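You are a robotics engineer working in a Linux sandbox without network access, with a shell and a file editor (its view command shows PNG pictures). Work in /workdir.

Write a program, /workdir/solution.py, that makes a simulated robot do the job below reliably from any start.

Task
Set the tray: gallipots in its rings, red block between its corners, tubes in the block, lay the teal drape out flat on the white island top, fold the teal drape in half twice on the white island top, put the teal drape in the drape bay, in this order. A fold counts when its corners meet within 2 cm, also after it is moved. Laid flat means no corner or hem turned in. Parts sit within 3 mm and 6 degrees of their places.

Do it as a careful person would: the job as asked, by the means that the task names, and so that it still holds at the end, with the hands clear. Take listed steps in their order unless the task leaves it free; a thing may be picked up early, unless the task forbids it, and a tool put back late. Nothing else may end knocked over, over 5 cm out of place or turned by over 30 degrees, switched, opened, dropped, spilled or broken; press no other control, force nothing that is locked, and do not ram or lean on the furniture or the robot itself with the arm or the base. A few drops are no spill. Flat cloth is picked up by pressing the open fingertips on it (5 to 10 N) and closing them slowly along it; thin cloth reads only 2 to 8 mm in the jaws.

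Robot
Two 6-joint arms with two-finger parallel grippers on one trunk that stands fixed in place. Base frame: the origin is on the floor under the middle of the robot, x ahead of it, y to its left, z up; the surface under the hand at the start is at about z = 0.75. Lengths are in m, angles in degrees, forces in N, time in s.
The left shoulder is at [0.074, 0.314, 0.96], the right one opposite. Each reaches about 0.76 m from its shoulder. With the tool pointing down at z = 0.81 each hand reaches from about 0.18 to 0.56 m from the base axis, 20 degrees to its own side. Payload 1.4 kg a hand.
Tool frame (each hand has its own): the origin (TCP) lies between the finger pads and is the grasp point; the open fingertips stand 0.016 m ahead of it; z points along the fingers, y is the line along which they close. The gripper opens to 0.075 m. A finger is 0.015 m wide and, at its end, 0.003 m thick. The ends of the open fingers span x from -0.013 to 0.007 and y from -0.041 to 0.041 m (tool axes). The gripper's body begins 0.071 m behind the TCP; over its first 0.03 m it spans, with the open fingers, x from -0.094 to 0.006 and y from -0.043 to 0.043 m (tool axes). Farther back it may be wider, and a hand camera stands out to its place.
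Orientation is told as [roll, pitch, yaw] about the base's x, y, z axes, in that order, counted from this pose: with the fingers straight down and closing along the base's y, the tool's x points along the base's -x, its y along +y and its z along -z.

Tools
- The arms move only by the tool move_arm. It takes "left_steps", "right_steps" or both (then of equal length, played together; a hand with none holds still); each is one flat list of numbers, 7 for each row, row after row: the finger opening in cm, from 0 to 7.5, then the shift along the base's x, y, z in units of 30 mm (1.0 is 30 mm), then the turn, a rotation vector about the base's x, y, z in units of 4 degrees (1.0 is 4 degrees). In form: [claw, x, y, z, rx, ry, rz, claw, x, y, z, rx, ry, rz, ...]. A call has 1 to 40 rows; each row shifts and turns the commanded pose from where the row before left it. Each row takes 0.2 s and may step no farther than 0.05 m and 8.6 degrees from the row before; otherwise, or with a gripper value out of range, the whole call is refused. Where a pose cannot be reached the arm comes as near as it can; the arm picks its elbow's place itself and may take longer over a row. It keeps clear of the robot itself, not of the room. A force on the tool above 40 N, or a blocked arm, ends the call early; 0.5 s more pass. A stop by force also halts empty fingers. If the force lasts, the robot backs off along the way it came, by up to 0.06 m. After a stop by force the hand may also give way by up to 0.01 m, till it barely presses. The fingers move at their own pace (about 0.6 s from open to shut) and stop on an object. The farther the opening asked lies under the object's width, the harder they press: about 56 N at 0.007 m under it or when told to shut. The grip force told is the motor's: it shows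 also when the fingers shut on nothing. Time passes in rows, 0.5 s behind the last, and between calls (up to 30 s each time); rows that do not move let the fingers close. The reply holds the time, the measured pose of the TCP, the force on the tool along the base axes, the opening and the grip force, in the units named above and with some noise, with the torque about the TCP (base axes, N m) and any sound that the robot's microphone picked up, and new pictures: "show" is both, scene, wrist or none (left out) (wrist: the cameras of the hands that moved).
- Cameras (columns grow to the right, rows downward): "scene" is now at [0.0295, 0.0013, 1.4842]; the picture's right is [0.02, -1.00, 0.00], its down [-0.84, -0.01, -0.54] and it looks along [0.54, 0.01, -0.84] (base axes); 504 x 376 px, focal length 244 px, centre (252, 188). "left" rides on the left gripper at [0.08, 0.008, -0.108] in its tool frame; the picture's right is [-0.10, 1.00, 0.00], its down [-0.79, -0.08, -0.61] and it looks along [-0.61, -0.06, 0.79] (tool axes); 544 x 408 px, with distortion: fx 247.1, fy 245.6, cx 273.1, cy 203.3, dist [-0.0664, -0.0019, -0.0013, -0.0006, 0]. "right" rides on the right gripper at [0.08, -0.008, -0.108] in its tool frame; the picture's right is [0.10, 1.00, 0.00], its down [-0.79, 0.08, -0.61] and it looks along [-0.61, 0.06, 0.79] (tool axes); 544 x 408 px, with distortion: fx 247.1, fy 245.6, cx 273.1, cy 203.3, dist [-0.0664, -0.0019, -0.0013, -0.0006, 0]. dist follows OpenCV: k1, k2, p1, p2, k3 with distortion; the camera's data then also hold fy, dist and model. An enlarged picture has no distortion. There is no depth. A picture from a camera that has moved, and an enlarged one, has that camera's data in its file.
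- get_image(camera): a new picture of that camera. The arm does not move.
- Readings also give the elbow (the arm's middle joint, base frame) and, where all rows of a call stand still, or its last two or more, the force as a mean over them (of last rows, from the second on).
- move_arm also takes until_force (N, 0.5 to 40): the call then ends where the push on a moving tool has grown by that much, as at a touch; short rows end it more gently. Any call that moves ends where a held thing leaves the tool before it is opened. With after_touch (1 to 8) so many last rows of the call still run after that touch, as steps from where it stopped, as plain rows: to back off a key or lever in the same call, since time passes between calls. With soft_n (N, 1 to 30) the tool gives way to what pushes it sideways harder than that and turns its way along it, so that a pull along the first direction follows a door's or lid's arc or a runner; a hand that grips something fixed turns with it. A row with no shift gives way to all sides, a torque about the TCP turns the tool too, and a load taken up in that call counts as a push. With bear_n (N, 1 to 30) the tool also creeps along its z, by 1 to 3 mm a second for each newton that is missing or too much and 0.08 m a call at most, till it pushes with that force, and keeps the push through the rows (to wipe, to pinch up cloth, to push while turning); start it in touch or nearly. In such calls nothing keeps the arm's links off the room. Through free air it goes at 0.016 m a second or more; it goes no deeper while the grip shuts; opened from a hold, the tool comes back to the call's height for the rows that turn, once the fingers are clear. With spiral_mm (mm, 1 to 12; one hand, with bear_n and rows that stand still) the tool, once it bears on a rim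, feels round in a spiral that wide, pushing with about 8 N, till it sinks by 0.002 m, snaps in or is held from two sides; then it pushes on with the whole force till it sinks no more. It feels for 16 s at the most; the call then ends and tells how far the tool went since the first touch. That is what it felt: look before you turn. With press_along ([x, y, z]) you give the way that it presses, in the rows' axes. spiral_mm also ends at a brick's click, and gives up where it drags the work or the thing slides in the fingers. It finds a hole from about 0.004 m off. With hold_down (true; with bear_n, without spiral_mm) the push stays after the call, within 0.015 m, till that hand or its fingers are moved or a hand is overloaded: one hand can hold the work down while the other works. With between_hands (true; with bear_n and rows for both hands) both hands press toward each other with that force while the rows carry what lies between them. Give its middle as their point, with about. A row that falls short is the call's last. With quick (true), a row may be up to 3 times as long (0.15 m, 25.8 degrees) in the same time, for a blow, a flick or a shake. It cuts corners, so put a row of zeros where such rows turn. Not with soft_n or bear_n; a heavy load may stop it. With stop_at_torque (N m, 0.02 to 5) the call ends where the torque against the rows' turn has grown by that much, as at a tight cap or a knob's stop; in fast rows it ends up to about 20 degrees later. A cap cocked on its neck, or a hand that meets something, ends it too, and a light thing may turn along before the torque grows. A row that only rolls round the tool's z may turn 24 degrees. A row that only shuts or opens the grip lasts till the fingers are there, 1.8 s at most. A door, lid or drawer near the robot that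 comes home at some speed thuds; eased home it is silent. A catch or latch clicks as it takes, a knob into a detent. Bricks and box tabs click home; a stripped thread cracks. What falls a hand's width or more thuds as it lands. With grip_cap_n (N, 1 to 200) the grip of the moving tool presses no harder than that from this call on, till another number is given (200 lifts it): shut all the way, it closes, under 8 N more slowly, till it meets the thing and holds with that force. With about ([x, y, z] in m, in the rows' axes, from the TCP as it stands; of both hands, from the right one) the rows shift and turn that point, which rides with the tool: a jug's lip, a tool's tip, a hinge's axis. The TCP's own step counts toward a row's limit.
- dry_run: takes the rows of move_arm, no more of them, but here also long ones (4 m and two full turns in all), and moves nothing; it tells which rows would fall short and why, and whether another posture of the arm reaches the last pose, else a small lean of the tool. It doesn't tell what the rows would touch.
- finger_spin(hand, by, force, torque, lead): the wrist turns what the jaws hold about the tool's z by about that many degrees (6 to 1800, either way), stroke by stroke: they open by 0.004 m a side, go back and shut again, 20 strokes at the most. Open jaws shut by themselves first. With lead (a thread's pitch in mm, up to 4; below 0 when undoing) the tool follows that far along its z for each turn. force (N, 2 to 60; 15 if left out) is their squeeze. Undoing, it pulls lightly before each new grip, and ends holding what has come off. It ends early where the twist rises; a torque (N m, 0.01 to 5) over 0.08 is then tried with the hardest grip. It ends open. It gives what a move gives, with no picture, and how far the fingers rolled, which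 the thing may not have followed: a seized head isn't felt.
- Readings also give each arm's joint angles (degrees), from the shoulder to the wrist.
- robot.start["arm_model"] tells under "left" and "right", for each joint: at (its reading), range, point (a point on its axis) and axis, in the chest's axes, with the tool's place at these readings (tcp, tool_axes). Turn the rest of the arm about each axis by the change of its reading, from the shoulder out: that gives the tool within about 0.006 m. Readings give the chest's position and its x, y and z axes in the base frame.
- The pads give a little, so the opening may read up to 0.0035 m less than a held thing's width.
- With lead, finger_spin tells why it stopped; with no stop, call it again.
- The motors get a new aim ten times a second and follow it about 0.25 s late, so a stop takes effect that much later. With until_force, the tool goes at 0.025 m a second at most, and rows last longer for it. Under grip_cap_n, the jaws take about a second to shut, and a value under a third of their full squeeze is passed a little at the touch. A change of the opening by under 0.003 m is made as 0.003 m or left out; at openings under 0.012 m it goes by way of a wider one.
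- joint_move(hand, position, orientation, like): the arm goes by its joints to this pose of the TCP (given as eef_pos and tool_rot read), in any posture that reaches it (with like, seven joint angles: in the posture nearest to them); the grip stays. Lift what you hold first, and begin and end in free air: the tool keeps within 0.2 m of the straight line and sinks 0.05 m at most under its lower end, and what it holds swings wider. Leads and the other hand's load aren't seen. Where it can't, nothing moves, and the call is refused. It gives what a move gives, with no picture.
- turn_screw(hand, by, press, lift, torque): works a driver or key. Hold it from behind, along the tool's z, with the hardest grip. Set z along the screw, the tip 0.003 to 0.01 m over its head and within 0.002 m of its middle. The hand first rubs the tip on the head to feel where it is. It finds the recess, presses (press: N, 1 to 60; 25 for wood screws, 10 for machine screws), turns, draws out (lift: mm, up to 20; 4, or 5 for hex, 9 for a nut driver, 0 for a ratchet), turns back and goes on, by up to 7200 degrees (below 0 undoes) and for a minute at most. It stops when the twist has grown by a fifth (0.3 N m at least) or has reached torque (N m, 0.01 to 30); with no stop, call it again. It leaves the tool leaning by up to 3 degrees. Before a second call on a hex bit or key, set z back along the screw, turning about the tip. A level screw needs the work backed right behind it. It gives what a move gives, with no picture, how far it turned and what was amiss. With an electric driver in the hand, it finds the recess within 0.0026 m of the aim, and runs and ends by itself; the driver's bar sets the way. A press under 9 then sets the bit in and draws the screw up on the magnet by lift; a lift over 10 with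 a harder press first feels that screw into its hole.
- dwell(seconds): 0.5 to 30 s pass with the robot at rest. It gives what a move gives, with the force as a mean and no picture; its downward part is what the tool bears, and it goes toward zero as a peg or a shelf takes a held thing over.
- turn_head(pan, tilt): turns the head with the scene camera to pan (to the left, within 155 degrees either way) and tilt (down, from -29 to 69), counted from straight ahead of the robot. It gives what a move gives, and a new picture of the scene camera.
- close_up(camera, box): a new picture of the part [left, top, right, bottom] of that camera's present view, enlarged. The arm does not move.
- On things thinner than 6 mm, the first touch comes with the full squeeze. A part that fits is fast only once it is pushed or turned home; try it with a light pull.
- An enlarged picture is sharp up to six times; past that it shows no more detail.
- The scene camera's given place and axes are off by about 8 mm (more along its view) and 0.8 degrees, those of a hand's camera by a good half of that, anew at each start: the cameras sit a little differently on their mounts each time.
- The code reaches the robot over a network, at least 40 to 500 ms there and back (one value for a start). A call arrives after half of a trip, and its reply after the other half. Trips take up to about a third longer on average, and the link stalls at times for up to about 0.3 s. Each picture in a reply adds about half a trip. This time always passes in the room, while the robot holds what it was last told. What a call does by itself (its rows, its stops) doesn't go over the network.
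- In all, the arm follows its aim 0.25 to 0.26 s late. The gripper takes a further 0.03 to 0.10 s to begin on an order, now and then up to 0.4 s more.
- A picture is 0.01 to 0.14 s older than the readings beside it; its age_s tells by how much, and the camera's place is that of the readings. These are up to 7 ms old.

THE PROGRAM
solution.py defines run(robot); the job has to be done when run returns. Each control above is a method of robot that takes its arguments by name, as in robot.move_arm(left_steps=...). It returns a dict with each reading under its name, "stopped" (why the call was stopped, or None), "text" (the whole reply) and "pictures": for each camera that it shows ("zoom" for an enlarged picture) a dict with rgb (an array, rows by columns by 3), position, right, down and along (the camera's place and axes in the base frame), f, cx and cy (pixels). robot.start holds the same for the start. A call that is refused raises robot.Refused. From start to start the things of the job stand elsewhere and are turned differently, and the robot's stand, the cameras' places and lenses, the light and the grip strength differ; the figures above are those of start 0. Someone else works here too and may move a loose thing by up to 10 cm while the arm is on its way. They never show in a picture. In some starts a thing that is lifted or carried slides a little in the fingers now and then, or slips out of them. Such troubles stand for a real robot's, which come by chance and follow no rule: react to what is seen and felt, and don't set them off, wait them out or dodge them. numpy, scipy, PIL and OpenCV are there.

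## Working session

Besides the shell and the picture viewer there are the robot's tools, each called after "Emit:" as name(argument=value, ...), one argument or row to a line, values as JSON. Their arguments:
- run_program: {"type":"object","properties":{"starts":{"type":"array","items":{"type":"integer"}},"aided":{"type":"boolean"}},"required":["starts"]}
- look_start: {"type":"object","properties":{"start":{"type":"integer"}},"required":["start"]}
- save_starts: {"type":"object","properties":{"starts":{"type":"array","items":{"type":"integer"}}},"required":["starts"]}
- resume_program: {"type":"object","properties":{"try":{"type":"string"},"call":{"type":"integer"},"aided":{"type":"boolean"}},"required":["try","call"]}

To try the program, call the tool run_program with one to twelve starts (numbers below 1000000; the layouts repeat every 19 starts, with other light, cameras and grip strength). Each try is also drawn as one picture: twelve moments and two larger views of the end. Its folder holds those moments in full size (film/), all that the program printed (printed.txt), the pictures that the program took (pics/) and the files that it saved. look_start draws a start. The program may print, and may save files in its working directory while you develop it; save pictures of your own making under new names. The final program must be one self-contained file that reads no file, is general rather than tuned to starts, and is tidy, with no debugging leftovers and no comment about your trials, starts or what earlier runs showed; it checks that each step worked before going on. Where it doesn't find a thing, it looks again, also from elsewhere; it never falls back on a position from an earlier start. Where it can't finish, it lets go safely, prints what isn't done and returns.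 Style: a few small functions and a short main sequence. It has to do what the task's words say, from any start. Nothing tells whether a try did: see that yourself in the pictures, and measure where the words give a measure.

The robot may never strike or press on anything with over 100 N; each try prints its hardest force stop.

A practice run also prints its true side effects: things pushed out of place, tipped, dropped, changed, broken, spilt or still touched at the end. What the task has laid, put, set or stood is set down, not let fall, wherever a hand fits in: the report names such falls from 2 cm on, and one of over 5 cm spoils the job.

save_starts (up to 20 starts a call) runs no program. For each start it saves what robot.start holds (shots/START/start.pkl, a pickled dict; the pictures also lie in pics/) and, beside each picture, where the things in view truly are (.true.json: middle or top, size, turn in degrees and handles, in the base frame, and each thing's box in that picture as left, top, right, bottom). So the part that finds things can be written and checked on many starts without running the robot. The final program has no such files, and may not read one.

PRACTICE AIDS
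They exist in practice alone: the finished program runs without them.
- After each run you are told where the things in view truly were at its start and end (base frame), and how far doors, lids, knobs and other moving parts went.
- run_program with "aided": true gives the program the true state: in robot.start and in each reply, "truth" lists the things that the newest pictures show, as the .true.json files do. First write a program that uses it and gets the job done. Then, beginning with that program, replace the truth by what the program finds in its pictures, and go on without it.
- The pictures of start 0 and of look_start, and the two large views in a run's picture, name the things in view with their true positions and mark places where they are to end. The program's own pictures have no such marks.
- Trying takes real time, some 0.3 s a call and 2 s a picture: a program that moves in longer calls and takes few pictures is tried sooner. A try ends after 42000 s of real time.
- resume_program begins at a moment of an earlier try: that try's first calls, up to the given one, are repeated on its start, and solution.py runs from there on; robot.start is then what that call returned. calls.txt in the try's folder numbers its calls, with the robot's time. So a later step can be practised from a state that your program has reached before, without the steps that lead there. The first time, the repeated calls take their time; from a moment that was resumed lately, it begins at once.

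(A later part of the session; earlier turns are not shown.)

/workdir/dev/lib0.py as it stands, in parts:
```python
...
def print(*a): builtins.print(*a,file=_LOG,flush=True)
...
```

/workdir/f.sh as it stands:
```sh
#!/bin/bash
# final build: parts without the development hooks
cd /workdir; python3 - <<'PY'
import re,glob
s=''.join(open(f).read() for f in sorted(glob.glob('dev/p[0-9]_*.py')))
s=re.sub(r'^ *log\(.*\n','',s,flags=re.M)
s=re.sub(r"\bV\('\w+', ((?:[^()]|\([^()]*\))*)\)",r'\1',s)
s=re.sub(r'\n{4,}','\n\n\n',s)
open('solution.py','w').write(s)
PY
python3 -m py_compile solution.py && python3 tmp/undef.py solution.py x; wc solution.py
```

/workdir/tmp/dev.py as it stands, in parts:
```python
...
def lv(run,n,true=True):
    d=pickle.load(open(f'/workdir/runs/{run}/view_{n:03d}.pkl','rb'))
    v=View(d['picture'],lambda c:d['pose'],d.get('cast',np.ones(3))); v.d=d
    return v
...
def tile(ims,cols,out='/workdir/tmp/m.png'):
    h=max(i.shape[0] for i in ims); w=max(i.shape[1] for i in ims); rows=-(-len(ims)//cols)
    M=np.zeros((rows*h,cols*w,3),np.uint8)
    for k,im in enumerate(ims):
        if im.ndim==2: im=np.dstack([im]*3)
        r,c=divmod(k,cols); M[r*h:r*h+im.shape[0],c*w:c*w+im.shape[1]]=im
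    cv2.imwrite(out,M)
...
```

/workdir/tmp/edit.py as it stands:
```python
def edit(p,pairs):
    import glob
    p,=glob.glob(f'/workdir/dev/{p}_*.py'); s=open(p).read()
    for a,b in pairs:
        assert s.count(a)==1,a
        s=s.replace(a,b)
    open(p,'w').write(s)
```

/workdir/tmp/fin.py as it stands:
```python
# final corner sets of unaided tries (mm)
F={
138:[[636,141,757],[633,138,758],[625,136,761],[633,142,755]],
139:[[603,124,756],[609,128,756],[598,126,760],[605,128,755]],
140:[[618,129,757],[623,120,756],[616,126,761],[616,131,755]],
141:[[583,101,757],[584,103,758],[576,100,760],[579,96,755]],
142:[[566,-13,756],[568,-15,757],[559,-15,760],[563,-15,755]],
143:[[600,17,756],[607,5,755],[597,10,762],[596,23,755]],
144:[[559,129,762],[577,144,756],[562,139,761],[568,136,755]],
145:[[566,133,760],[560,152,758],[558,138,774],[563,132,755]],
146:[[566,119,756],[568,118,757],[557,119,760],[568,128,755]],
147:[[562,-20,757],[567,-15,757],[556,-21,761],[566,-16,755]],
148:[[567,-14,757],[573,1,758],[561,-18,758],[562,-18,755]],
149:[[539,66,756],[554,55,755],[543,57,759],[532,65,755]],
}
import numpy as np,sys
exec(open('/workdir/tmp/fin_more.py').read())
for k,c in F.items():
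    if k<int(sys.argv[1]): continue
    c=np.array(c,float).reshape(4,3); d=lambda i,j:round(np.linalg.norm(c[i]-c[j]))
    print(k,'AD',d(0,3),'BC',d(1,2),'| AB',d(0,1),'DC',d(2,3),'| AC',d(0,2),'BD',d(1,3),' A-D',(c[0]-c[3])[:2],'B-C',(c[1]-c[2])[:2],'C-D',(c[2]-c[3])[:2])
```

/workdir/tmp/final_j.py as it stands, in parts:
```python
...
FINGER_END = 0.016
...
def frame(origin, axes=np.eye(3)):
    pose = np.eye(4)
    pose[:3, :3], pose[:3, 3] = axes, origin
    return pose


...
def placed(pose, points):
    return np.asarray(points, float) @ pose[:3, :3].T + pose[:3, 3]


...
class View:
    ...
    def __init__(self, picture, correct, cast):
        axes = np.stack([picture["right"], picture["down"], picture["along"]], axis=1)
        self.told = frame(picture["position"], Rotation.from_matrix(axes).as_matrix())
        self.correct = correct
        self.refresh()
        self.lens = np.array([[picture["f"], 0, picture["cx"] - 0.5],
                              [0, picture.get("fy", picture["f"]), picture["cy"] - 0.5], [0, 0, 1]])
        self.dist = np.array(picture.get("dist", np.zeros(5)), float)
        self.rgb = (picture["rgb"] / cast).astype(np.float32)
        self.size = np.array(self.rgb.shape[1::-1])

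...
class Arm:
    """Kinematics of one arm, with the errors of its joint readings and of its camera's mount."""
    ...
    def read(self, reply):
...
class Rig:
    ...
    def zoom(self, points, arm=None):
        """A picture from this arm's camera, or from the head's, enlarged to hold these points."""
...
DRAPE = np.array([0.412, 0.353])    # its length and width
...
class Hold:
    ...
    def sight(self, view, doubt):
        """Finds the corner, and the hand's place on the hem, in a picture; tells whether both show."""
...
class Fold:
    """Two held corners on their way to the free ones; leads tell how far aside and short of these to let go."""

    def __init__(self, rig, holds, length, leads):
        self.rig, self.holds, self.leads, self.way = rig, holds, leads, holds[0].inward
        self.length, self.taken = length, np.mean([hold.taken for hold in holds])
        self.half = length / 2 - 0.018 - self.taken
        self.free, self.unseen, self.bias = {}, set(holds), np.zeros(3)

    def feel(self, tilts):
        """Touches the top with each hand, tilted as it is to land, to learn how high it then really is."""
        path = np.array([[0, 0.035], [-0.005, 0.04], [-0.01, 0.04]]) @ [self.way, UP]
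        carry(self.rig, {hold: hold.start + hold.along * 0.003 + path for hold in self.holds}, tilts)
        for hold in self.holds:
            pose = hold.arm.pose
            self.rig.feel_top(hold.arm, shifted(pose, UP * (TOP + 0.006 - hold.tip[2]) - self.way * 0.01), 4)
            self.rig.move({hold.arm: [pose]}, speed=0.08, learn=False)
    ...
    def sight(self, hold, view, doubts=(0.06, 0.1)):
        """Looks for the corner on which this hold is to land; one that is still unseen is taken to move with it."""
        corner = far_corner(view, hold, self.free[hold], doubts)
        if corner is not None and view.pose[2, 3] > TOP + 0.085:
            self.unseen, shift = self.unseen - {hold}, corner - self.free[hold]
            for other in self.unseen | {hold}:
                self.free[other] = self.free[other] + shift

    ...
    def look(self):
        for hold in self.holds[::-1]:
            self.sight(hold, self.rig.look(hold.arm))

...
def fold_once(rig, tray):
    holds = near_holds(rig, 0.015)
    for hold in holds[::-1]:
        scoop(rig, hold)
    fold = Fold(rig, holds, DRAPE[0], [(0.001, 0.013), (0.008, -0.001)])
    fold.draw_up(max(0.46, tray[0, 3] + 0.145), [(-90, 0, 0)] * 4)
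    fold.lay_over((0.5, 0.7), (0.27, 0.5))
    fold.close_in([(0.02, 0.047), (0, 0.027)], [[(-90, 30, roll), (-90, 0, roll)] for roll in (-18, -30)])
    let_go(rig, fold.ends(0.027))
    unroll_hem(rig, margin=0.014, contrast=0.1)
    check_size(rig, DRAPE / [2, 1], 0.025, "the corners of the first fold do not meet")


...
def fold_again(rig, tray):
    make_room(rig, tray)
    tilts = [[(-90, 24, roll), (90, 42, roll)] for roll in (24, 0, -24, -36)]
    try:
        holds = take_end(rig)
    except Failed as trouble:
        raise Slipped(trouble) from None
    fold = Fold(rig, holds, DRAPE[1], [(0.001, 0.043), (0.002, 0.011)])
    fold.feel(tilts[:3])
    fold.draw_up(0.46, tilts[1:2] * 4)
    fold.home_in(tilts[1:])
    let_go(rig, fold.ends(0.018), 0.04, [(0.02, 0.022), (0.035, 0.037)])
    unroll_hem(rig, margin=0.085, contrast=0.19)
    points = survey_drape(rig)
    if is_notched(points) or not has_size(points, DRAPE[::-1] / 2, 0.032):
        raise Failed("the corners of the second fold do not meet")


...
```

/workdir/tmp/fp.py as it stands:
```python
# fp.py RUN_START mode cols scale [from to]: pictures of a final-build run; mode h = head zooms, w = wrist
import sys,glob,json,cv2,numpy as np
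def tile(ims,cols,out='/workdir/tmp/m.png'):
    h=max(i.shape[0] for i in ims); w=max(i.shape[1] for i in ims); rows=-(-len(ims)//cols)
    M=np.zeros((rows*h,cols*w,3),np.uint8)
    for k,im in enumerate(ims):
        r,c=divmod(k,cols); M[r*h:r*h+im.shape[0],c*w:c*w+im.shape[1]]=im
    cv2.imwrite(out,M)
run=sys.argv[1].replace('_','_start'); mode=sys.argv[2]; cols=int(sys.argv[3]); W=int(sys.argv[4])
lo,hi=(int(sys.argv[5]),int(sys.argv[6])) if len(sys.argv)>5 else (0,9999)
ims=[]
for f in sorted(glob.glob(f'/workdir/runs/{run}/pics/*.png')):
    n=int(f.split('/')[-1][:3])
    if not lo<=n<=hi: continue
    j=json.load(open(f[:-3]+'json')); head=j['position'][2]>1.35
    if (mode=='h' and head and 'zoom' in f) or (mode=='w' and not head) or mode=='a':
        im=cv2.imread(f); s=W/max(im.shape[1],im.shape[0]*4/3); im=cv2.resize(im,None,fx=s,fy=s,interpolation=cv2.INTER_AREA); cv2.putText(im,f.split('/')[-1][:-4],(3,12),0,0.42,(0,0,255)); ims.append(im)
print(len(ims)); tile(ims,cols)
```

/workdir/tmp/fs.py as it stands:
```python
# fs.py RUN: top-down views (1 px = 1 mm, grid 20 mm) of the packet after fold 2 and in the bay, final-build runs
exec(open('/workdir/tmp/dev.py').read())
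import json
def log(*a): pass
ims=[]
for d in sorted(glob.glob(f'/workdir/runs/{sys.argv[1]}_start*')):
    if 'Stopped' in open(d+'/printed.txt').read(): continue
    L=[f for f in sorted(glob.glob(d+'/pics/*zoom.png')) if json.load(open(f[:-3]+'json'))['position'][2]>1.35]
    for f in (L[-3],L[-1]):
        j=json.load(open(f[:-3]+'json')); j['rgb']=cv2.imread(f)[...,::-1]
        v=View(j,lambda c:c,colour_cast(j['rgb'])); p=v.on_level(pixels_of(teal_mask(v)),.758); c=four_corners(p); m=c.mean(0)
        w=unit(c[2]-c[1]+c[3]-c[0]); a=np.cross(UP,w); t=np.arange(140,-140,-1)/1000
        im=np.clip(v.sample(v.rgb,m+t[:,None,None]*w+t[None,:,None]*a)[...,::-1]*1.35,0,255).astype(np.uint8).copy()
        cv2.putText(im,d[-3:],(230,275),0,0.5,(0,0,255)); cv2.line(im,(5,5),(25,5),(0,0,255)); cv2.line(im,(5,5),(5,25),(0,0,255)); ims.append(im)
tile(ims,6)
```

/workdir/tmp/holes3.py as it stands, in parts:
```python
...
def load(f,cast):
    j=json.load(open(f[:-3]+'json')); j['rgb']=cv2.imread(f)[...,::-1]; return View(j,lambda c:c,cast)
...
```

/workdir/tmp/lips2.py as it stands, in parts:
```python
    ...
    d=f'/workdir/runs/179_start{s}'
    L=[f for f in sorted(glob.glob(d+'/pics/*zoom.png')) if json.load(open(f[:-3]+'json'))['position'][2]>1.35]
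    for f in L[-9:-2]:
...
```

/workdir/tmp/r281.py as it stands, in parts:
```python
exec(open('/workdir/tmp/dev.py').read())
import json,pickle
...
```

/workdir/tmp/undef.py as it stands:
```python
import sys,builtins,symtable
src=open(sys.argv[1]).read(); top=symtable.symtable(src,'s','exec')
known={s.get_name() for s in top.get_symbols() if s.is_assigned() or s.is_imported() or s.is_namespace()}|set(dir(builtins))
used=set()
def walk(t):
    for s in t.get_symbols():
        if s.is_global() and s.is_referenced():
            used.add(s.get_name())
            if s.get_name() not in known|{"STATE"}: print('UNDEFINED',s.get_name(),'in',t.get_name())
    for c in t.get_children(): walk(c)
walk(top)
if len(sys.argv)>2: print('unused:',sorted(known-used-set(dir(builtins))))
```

```bash
cd /workdir && cmp solution.py tmp/final_j.py && cat >> tmp/fin_more.py <<'E'
F[292]=[616,142,756,623,143,757,612,141,760,613,141,755]
F[293]=[564,80,757,567,85,757,556,85,761,559,81,755]
F[294]=[544,-25,758,550,-14,758,539,-18,761,550,-21,755]
F[295]=[603,30,757,602,33,758,592,33,760,599,24,755]
F[296]=[551,127,757,554,112,755,542,118,761,549,127,755]
F[297]=[451,-290,763,458,-271,755,451,-280,759,448,-289,751]
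F[298]=[562,121,758,574,135,758,557,128,760,568,128,755]
F[299]=[546,-30,758,549,-24,758,543,-29,760,551,-32,756]
F[300]=[565,-14,757,558,-20,757,551,-9,762,556,-19,755]
F[301]=[509,-285,754,526,-274,753,424,-238,761,504,-279,751]
E
python3 tmp/fin.py 292; python3 tmp/fs.py 181; cp tmp/m.png tmp/m1.png; ls runs/181_start301/pics | tail -1;  ls runs/181_start297/pics | tail -1; python3 tmp/fp.py 181_301 h 5 310 380 600; cp tmp/m.png tmp/m2.png;  python3 tmp/fp.py 181_297 h 4 390 350 600
```

```text
292 AD 3 BC 12 | AB 7 DC 5 | AC 6 BD 10  A-D [3. 1.] B-C [11.  2.] C-D [-1.  0.]
293 AD 5 BC 12 | AB 6 DC 8 | AC 10 BD 9  A-D [ 5. -1.] B-C [11.  0.] C-D [-3.  4.]
294 AD 8 BC 12 | AB 13 DC 13 | AC 9 BD 8  A-D [-6. -4.] B-C [11.  4.] C-D [-11.   3.]
295 AD 7 BC 10 | AB 3 DC 12 | AC 12 BD 10  A-D [4. 6.] B-C [10.  0.] C-D [-7.  9.]
296 AD 3 BC 15 | AB 15 DC 13 | AC 13 BD 16  A-D [2. 0.] B-C [12. -6.] C-D [-7. -9.]
297 AD 12 BC 12 | AB 22 DC 12 | AC 11 BD 21  A-D [ 3. -1.] B-C [7. 9.] C-D [3. 9.]
298 AD 10 BC 18 | AB 18 DC 12 | AC 9 BD 10  A-D [-6. -7.] B-C [17.  7.] C-D [-11.   0.]
299 AD 6 BC 8 | AB 7 DC 9 | AC 4 BD 8  A-D [-5.  2.] B-C [6. 5.] C-D [-8.  3.]
300 AD 10 BC 14 | AB 9 DC 13 | AC 16 BD 3  A-D [9. 5.] B-C [  7. -11.] C-D [-5. 10.]
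301 AD 8 BC 108 | AB 20 DC 90 | AC 97 BD 23  A-D [ 5. -6.] B-C [102. -36.] C-D [-80.  41.]
542_zoom.png
435_zoom.png
18
8
```

View /workdir/tmp/m1.png

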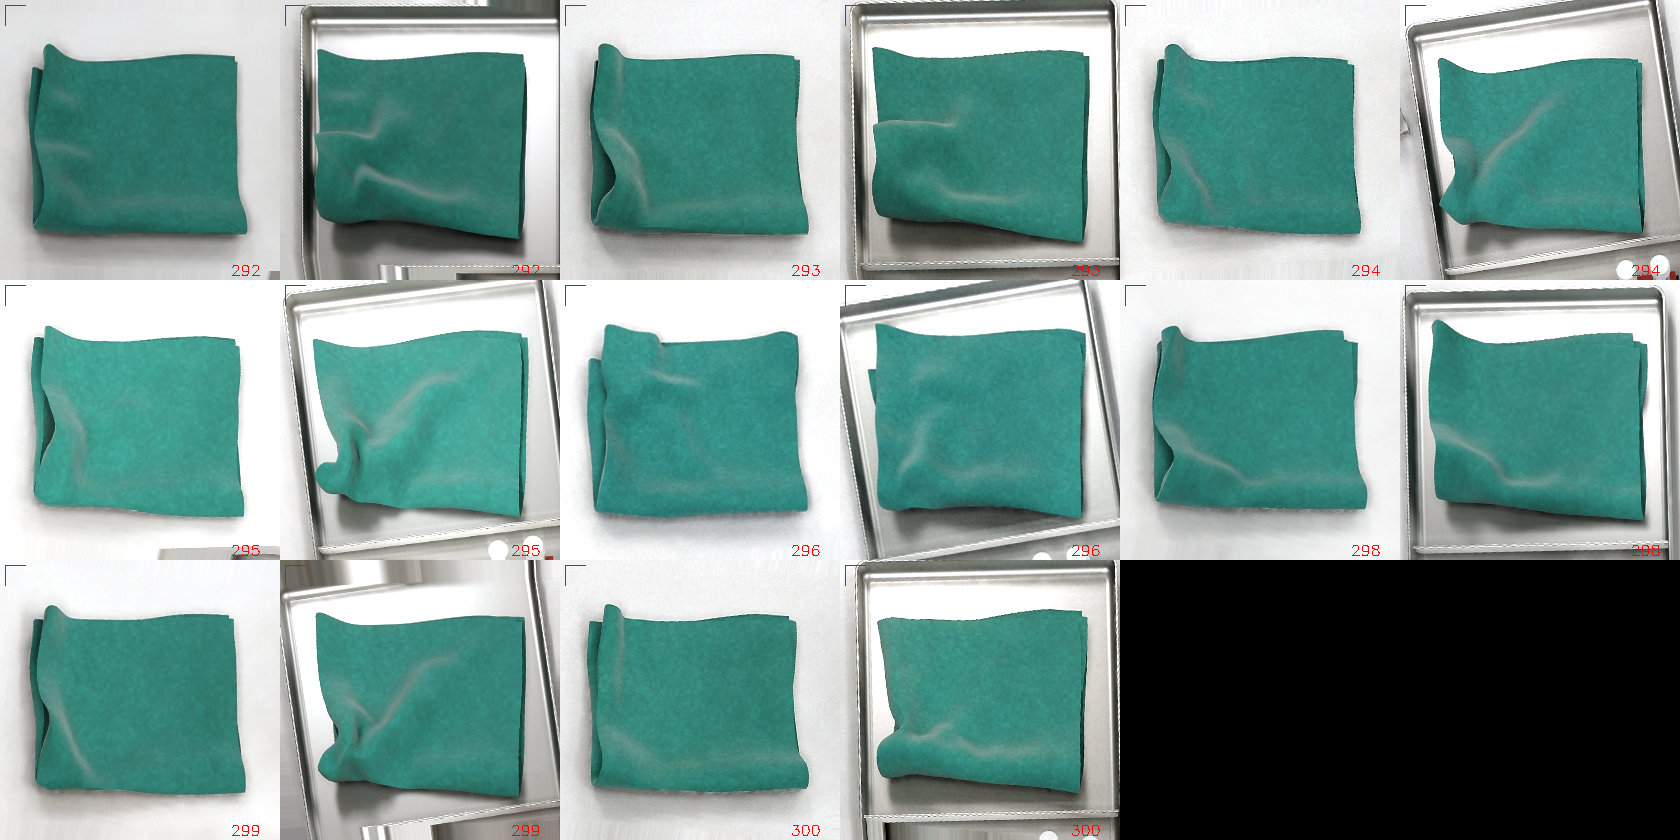

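View /workdir/tmp/m2.png

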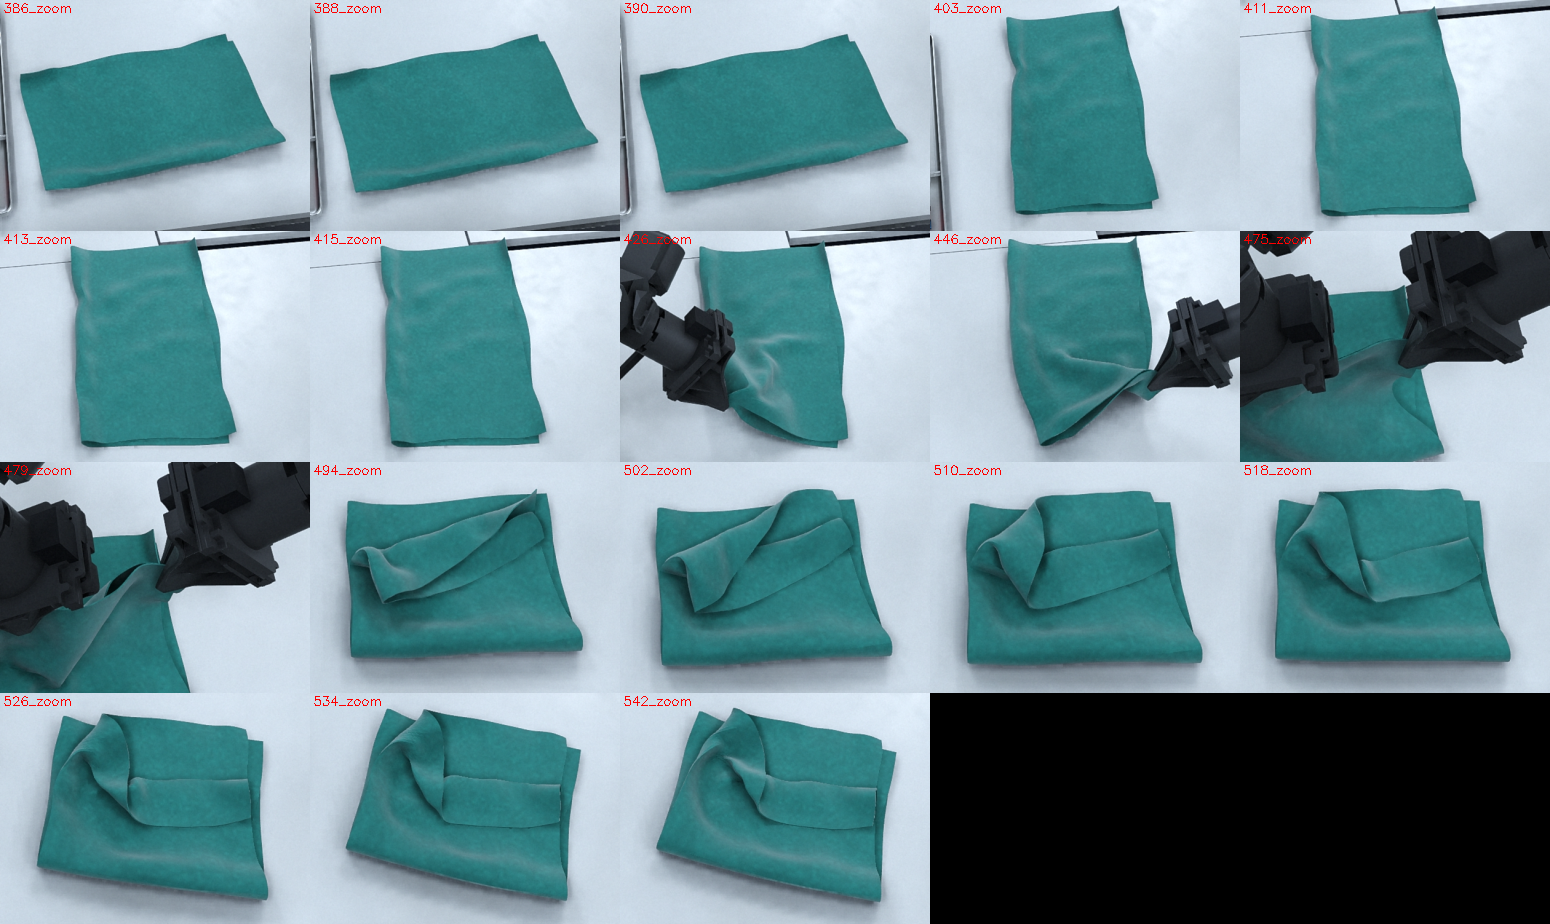

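View /workdir/tmp/m.png

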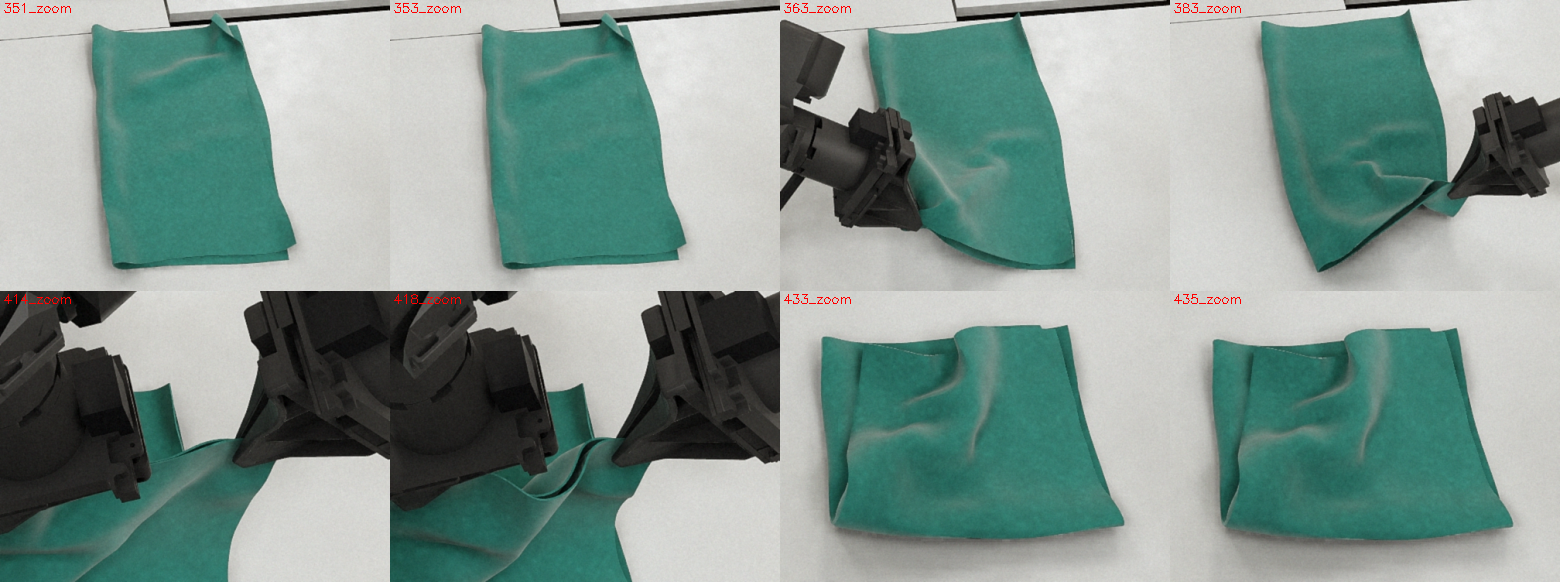

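```bash
cd /workdir && cat > tmp/f2.py <<'E'
# right-hand pictures of the second fold, one row per run
exec(open('/workdir/tmp/dev.py').read())
import json
ims=[]
for r in sys.argv[2:]:
    d='/workdir/runs/'+r.replace('_','_start')
    L=sorted(glob.glob(d+f'/pics/*_{sys.argv[1]}.png'))
    last=int(sorted(glob.glob(d+'/pics/*_right.png'))[-1].split('/')[-1][:3])
    L=[f for f in L if int(f.split('/')[-1][:3])<=last][-5:]
    for f in L:
        im=cv2.resize(cv2.imread(f),(320,240),interpolation=cv2.INTER_AREA); p=json.load(open(f[:-3]+'json'))['position']
        cv2.putText(im,r[-3:]+' '+f.split('/')[-1][:3]+' '+str((np.array(p)*1000).round().astype(int).tolist()),(3,12),0,0.42,(0,0,255)); ims.append(im)
tile(ims,5)
E
python3 tmp/f2.py right 181_301 181_300 181_297 181_293; cp tmp/m.png tmp/m1.png
cat > tmp/f3.py <<'E'
# the head's last two pictures during the second fold
exec(open('/workdir/tmp/dev.py').read())
import json
ims=[]
for d in sorted(glob.glob('/workdir/runs/181_start*'))+['/workdir/runs/179_start288','/workdir/runs/179_start289']:
    last=int(sorted(glob.glob(d+'/pics/*_right.png'))[-1].split('/')[-1][:3])
    L=[f for f in sorted(glob.glob(d+'/pics/*zoom.png')) if int(f.split('/')[-1][:3])<=last][-2:]
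    for f in L:
        im=cv2.resize(cv2.imread(f),(260,195),interpolation=cv2.INTER_AREA); cv2.putText(im,d[-3:],(3,12),0,0.42,(0,0,255)); ims.append(im)
tile(ims,6)
E
python3 tmp/f3.py
```

```text
(no output)
```

View /workdir/tmp/m1.png

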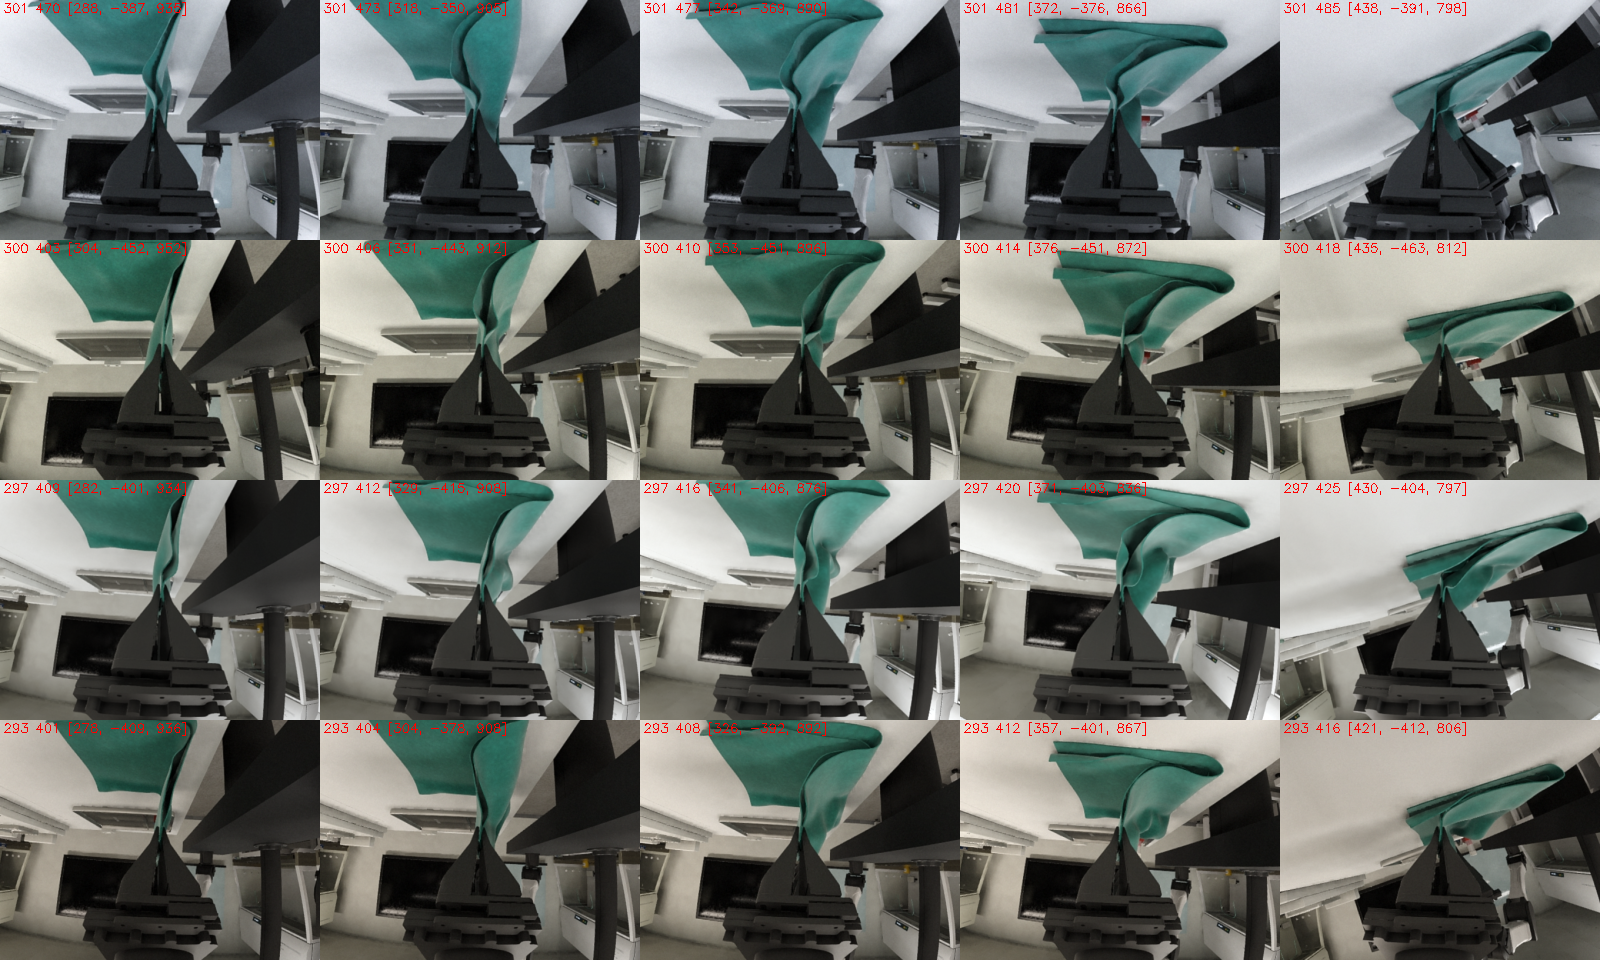

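View /workdir/tmp/m.png

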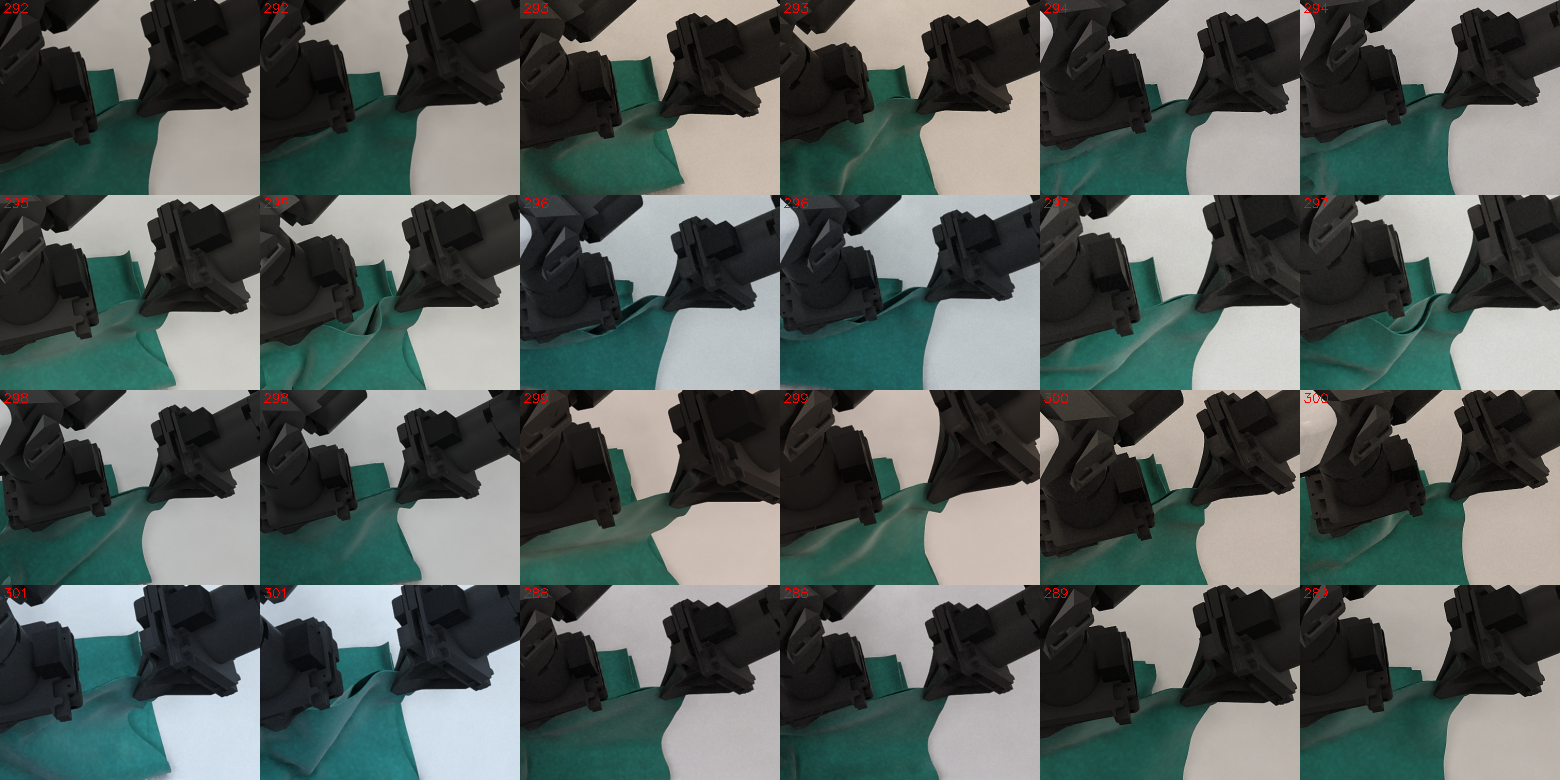

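```bash
cd /workdir && cat > tmp/f4.py <<'E'
exec(open('/workdir/tmp/dev.py').read())
import json
st=pickle.load(open('/workdir/shots/0/start.pkl','rb'))
def cam(j):
    return frame(j['position'],Rotation.from_matrix(np.stack([j['right'],j['down'],j['along']],1)).as_matrix())
M={s:np.linalg.inv(cam(st['pictures'][s]))@Arm(s,st).pose for s in('left','right')}
num=lambda f:int(f.split('/')[-1][:3])
BAD={258:'pleat F',271:'pleat F',288:'back F',289:'pleat',296:'over',297:'pleat F',301:'back F',286:'ridge',259:'ridge',261:'ridge',274:'ridge'}
for run in sys.argv[1:]:
  for d in sorted(glob.glob(f'/workdir/runs/{run}_start*')):
    t=open(d+'/printed.txt').read()
    if 'Stopped' in t and 'Not done: fold it in half again' not in t and 'Not done: put' not in t or 'reach' in t: continue
    R=sorted(glob.glob(d+'/pics/*_right.json')); L={num(f):f for f in glob.glob(d+'/pics/*_left.json')}
    P=[(f,L[num(f)+1]) for f in R if num(f)+1 in L]
    tip=lambda f,s:placed(cam(json.load(open(f)))@M[s],[0,0,FINGER_END])
    P=[(tip(a,'right'),tip(b,'left')) for a,b in P]
    P=[(r,l) for r,l in P if l[1]-r[1]<0.22]
    print(d[-3:],' '.join('%4d,%3d'%tuple((l-r)[:2]*1000) for r,l in P),BAD.get(int(d[-3:]),''))
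E
python3 tmp/f4.py 174 175 179 181
```

```text
256    2,143  -27,147  -22,142  -11,146 
257    7,129  -26,131  -26,131  -25,129 
258    1,136  -30,134  -27,115  -28,105 pleat F
259   -2,121  -33,123  -35,124  -35,123 ridge
260    0,137  -24,133  -35,130  -34,130 
261   -5,116  -34,119  -17,122  -17,121 ridge
262   -8,130  -37,130  -28,115  -31,117  -28,137  -22,135  -31,132 
263  -13,149  -42,142  -38,133  -39,135 
264    1,125  -23,123  -22,124  -24,124 
265    0,150  -29,151  -30,147  -28,149 
266    5,137  -28,138  -19,116  -19,123 
267   -1,128  -32,131  -32,129  -30,116 
268   11,138  -19,134  -18,136  -21,129 
269  -15,122  -45,119  -45,119  -44,118 
270   -5,129  -34,130  -33,129  -32,123 
271    2,132  -29,133  -30,103  -31, 99 pleat F
273   -2,135  -31,130  -30,128  -33,129 
274    0,131  -30,133  -30,132  -30,133 ridge
275    6,137  -25,137  -23,138   -4,141 
276   15,127  -18,135  -19,134  -19,132 
277    2,119  -25,119  -28,117  -27,118 
278    1,119  -26,118  -27,119  -15,118 
279    2,126  -26,121  -27,120  -30,119 
280   -7,122  -40,123  -39,124  -39,123 
282    1,139  -31,143  -33,144  -30,148 
284    3,141  -26,143  -28,143  -29,144 
285    6,134  -26,136  -27,136  -17,140 
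286    3,130  -28,135  -25,116  -25,120 ridge
287    2,139  -25,137  -23,137  -30,131  -26,138  -25,137  -36,133 
288  -17,119  -47,120  -48,118  -42,107  -30,128  -29,128  -44,122 back F
289    6,128  -20,126  -20,125  -20,125 pleat
290    0,136  -33,137  -34,137  -28,132 
291   -2,131  -31,133  -30,134  -39,135 
292    3,129  -36,131  -32,132  -31,132 
293    2,131  -25,129  -23,118  -23,124 
294    4,143  -23,143  -24,143  -24,140 
295    9,132  -24,132  -19,105  -21,118 
296    4,136  -26,138  -27,139   -2,131 over
297   -2,122  -31,123  -19,105  -27, 98 pleat F
298    4,138  -23,134  -25,133  -34,129 
299  -16,125  -45,124  -41,124  -36,122  -34,126  -35,123  -33,123 
300  -10,127  -46,130  -35,118  -33,114 
301    2,144  -23,138  -26,121  -27,129 back F
```

```bash
cd /workdir && python3 - <<'E'
exec(open('tmp/edit.py').read())
edit('p5',[('''    """Two held corners on their way to the free ones; leads tell how far aside and short of these to let go."""

    def __init__(self, rig, holds, length, leads):
        self.rig, self.holds, self.leads, self.way = rig, holds, leads, holds[0].inward
''','''    """Two held corners on their way to the free ones; leads tell how far aside and short of these to let go.

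    Guides are the holds whose cameras look for the free corners; any other hold keeps its distance from them.
    """

    def __init__(self, rig, holds, guides, length, leads):
        self.rig, self.holds, self.guides, self.leads, self.way = rig, holds, guides, leads, holds[0].inward
'''),
('''        for hold in self.holds[::-1]:
            self.sight(''','''        for hold in self.guides:
            self.sight('''),
("Fold(rig, holds, DRAPE[0],","Fold(rig, holds, holds[::-1], DRAPE[0],"),
("Fold(rig, holds, DRAPE[1],","Fold(rig, holds, holds[1:], DRAPE[1],"),
])
E
./f.sh; diff tmp/final_j.py solution.py; cp solution.py tmp/final_k.py; awk 'length>120' solution.py | wc -l
```

```text
unused: ['run']
  2101  13030 103716 solution.py
1811c1811
<     """Two held corners on their way to the free ones; leads tell how far aside and short of these to let go."""
---
>     """Two held corners on their way to the free ones; leads tell how far aside and short of these to let go.
1813,1814c1813,1817
<     def __init__(self, rig, holds, length, leads):
<         self.rig, self.holds, self.leads, self.way = rig, holds, leads, holds[0].inward
---
>     Guides are the holds whose cameras look for the free corners; any other hold keeps its distance from them.
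>     """
> 
>     def __init__(self, rig, holds, guides, length, leads):
>         self.rig, self.holds, self.guides, self.leads, self.way = rig, holds, guides, leads, holds[0].inward
1856c1859
<         for hold in self.holds[::-1]:
---
>         for hold in self.guides:
1952c1955
<     fold = Fold(rig, holds, DRAPE[0], [(0.001, 0.013), (0.008, -0.001)])
---
>     fold = Fold(rig, holds, holds[::-1], DRAPE[0], [(0.001, 0.013), (0.008, -0.001)])
2021c2024
<     fold = Fold(rig, holds, DRAPE[1], [(0.001, 0.043), (0.002, 0.011)])
---
>     fold = Fold(rig, holds, holds[1:], DRAPE[1], [(0.001, 0.043), (0.002, 0.011)])
0
```

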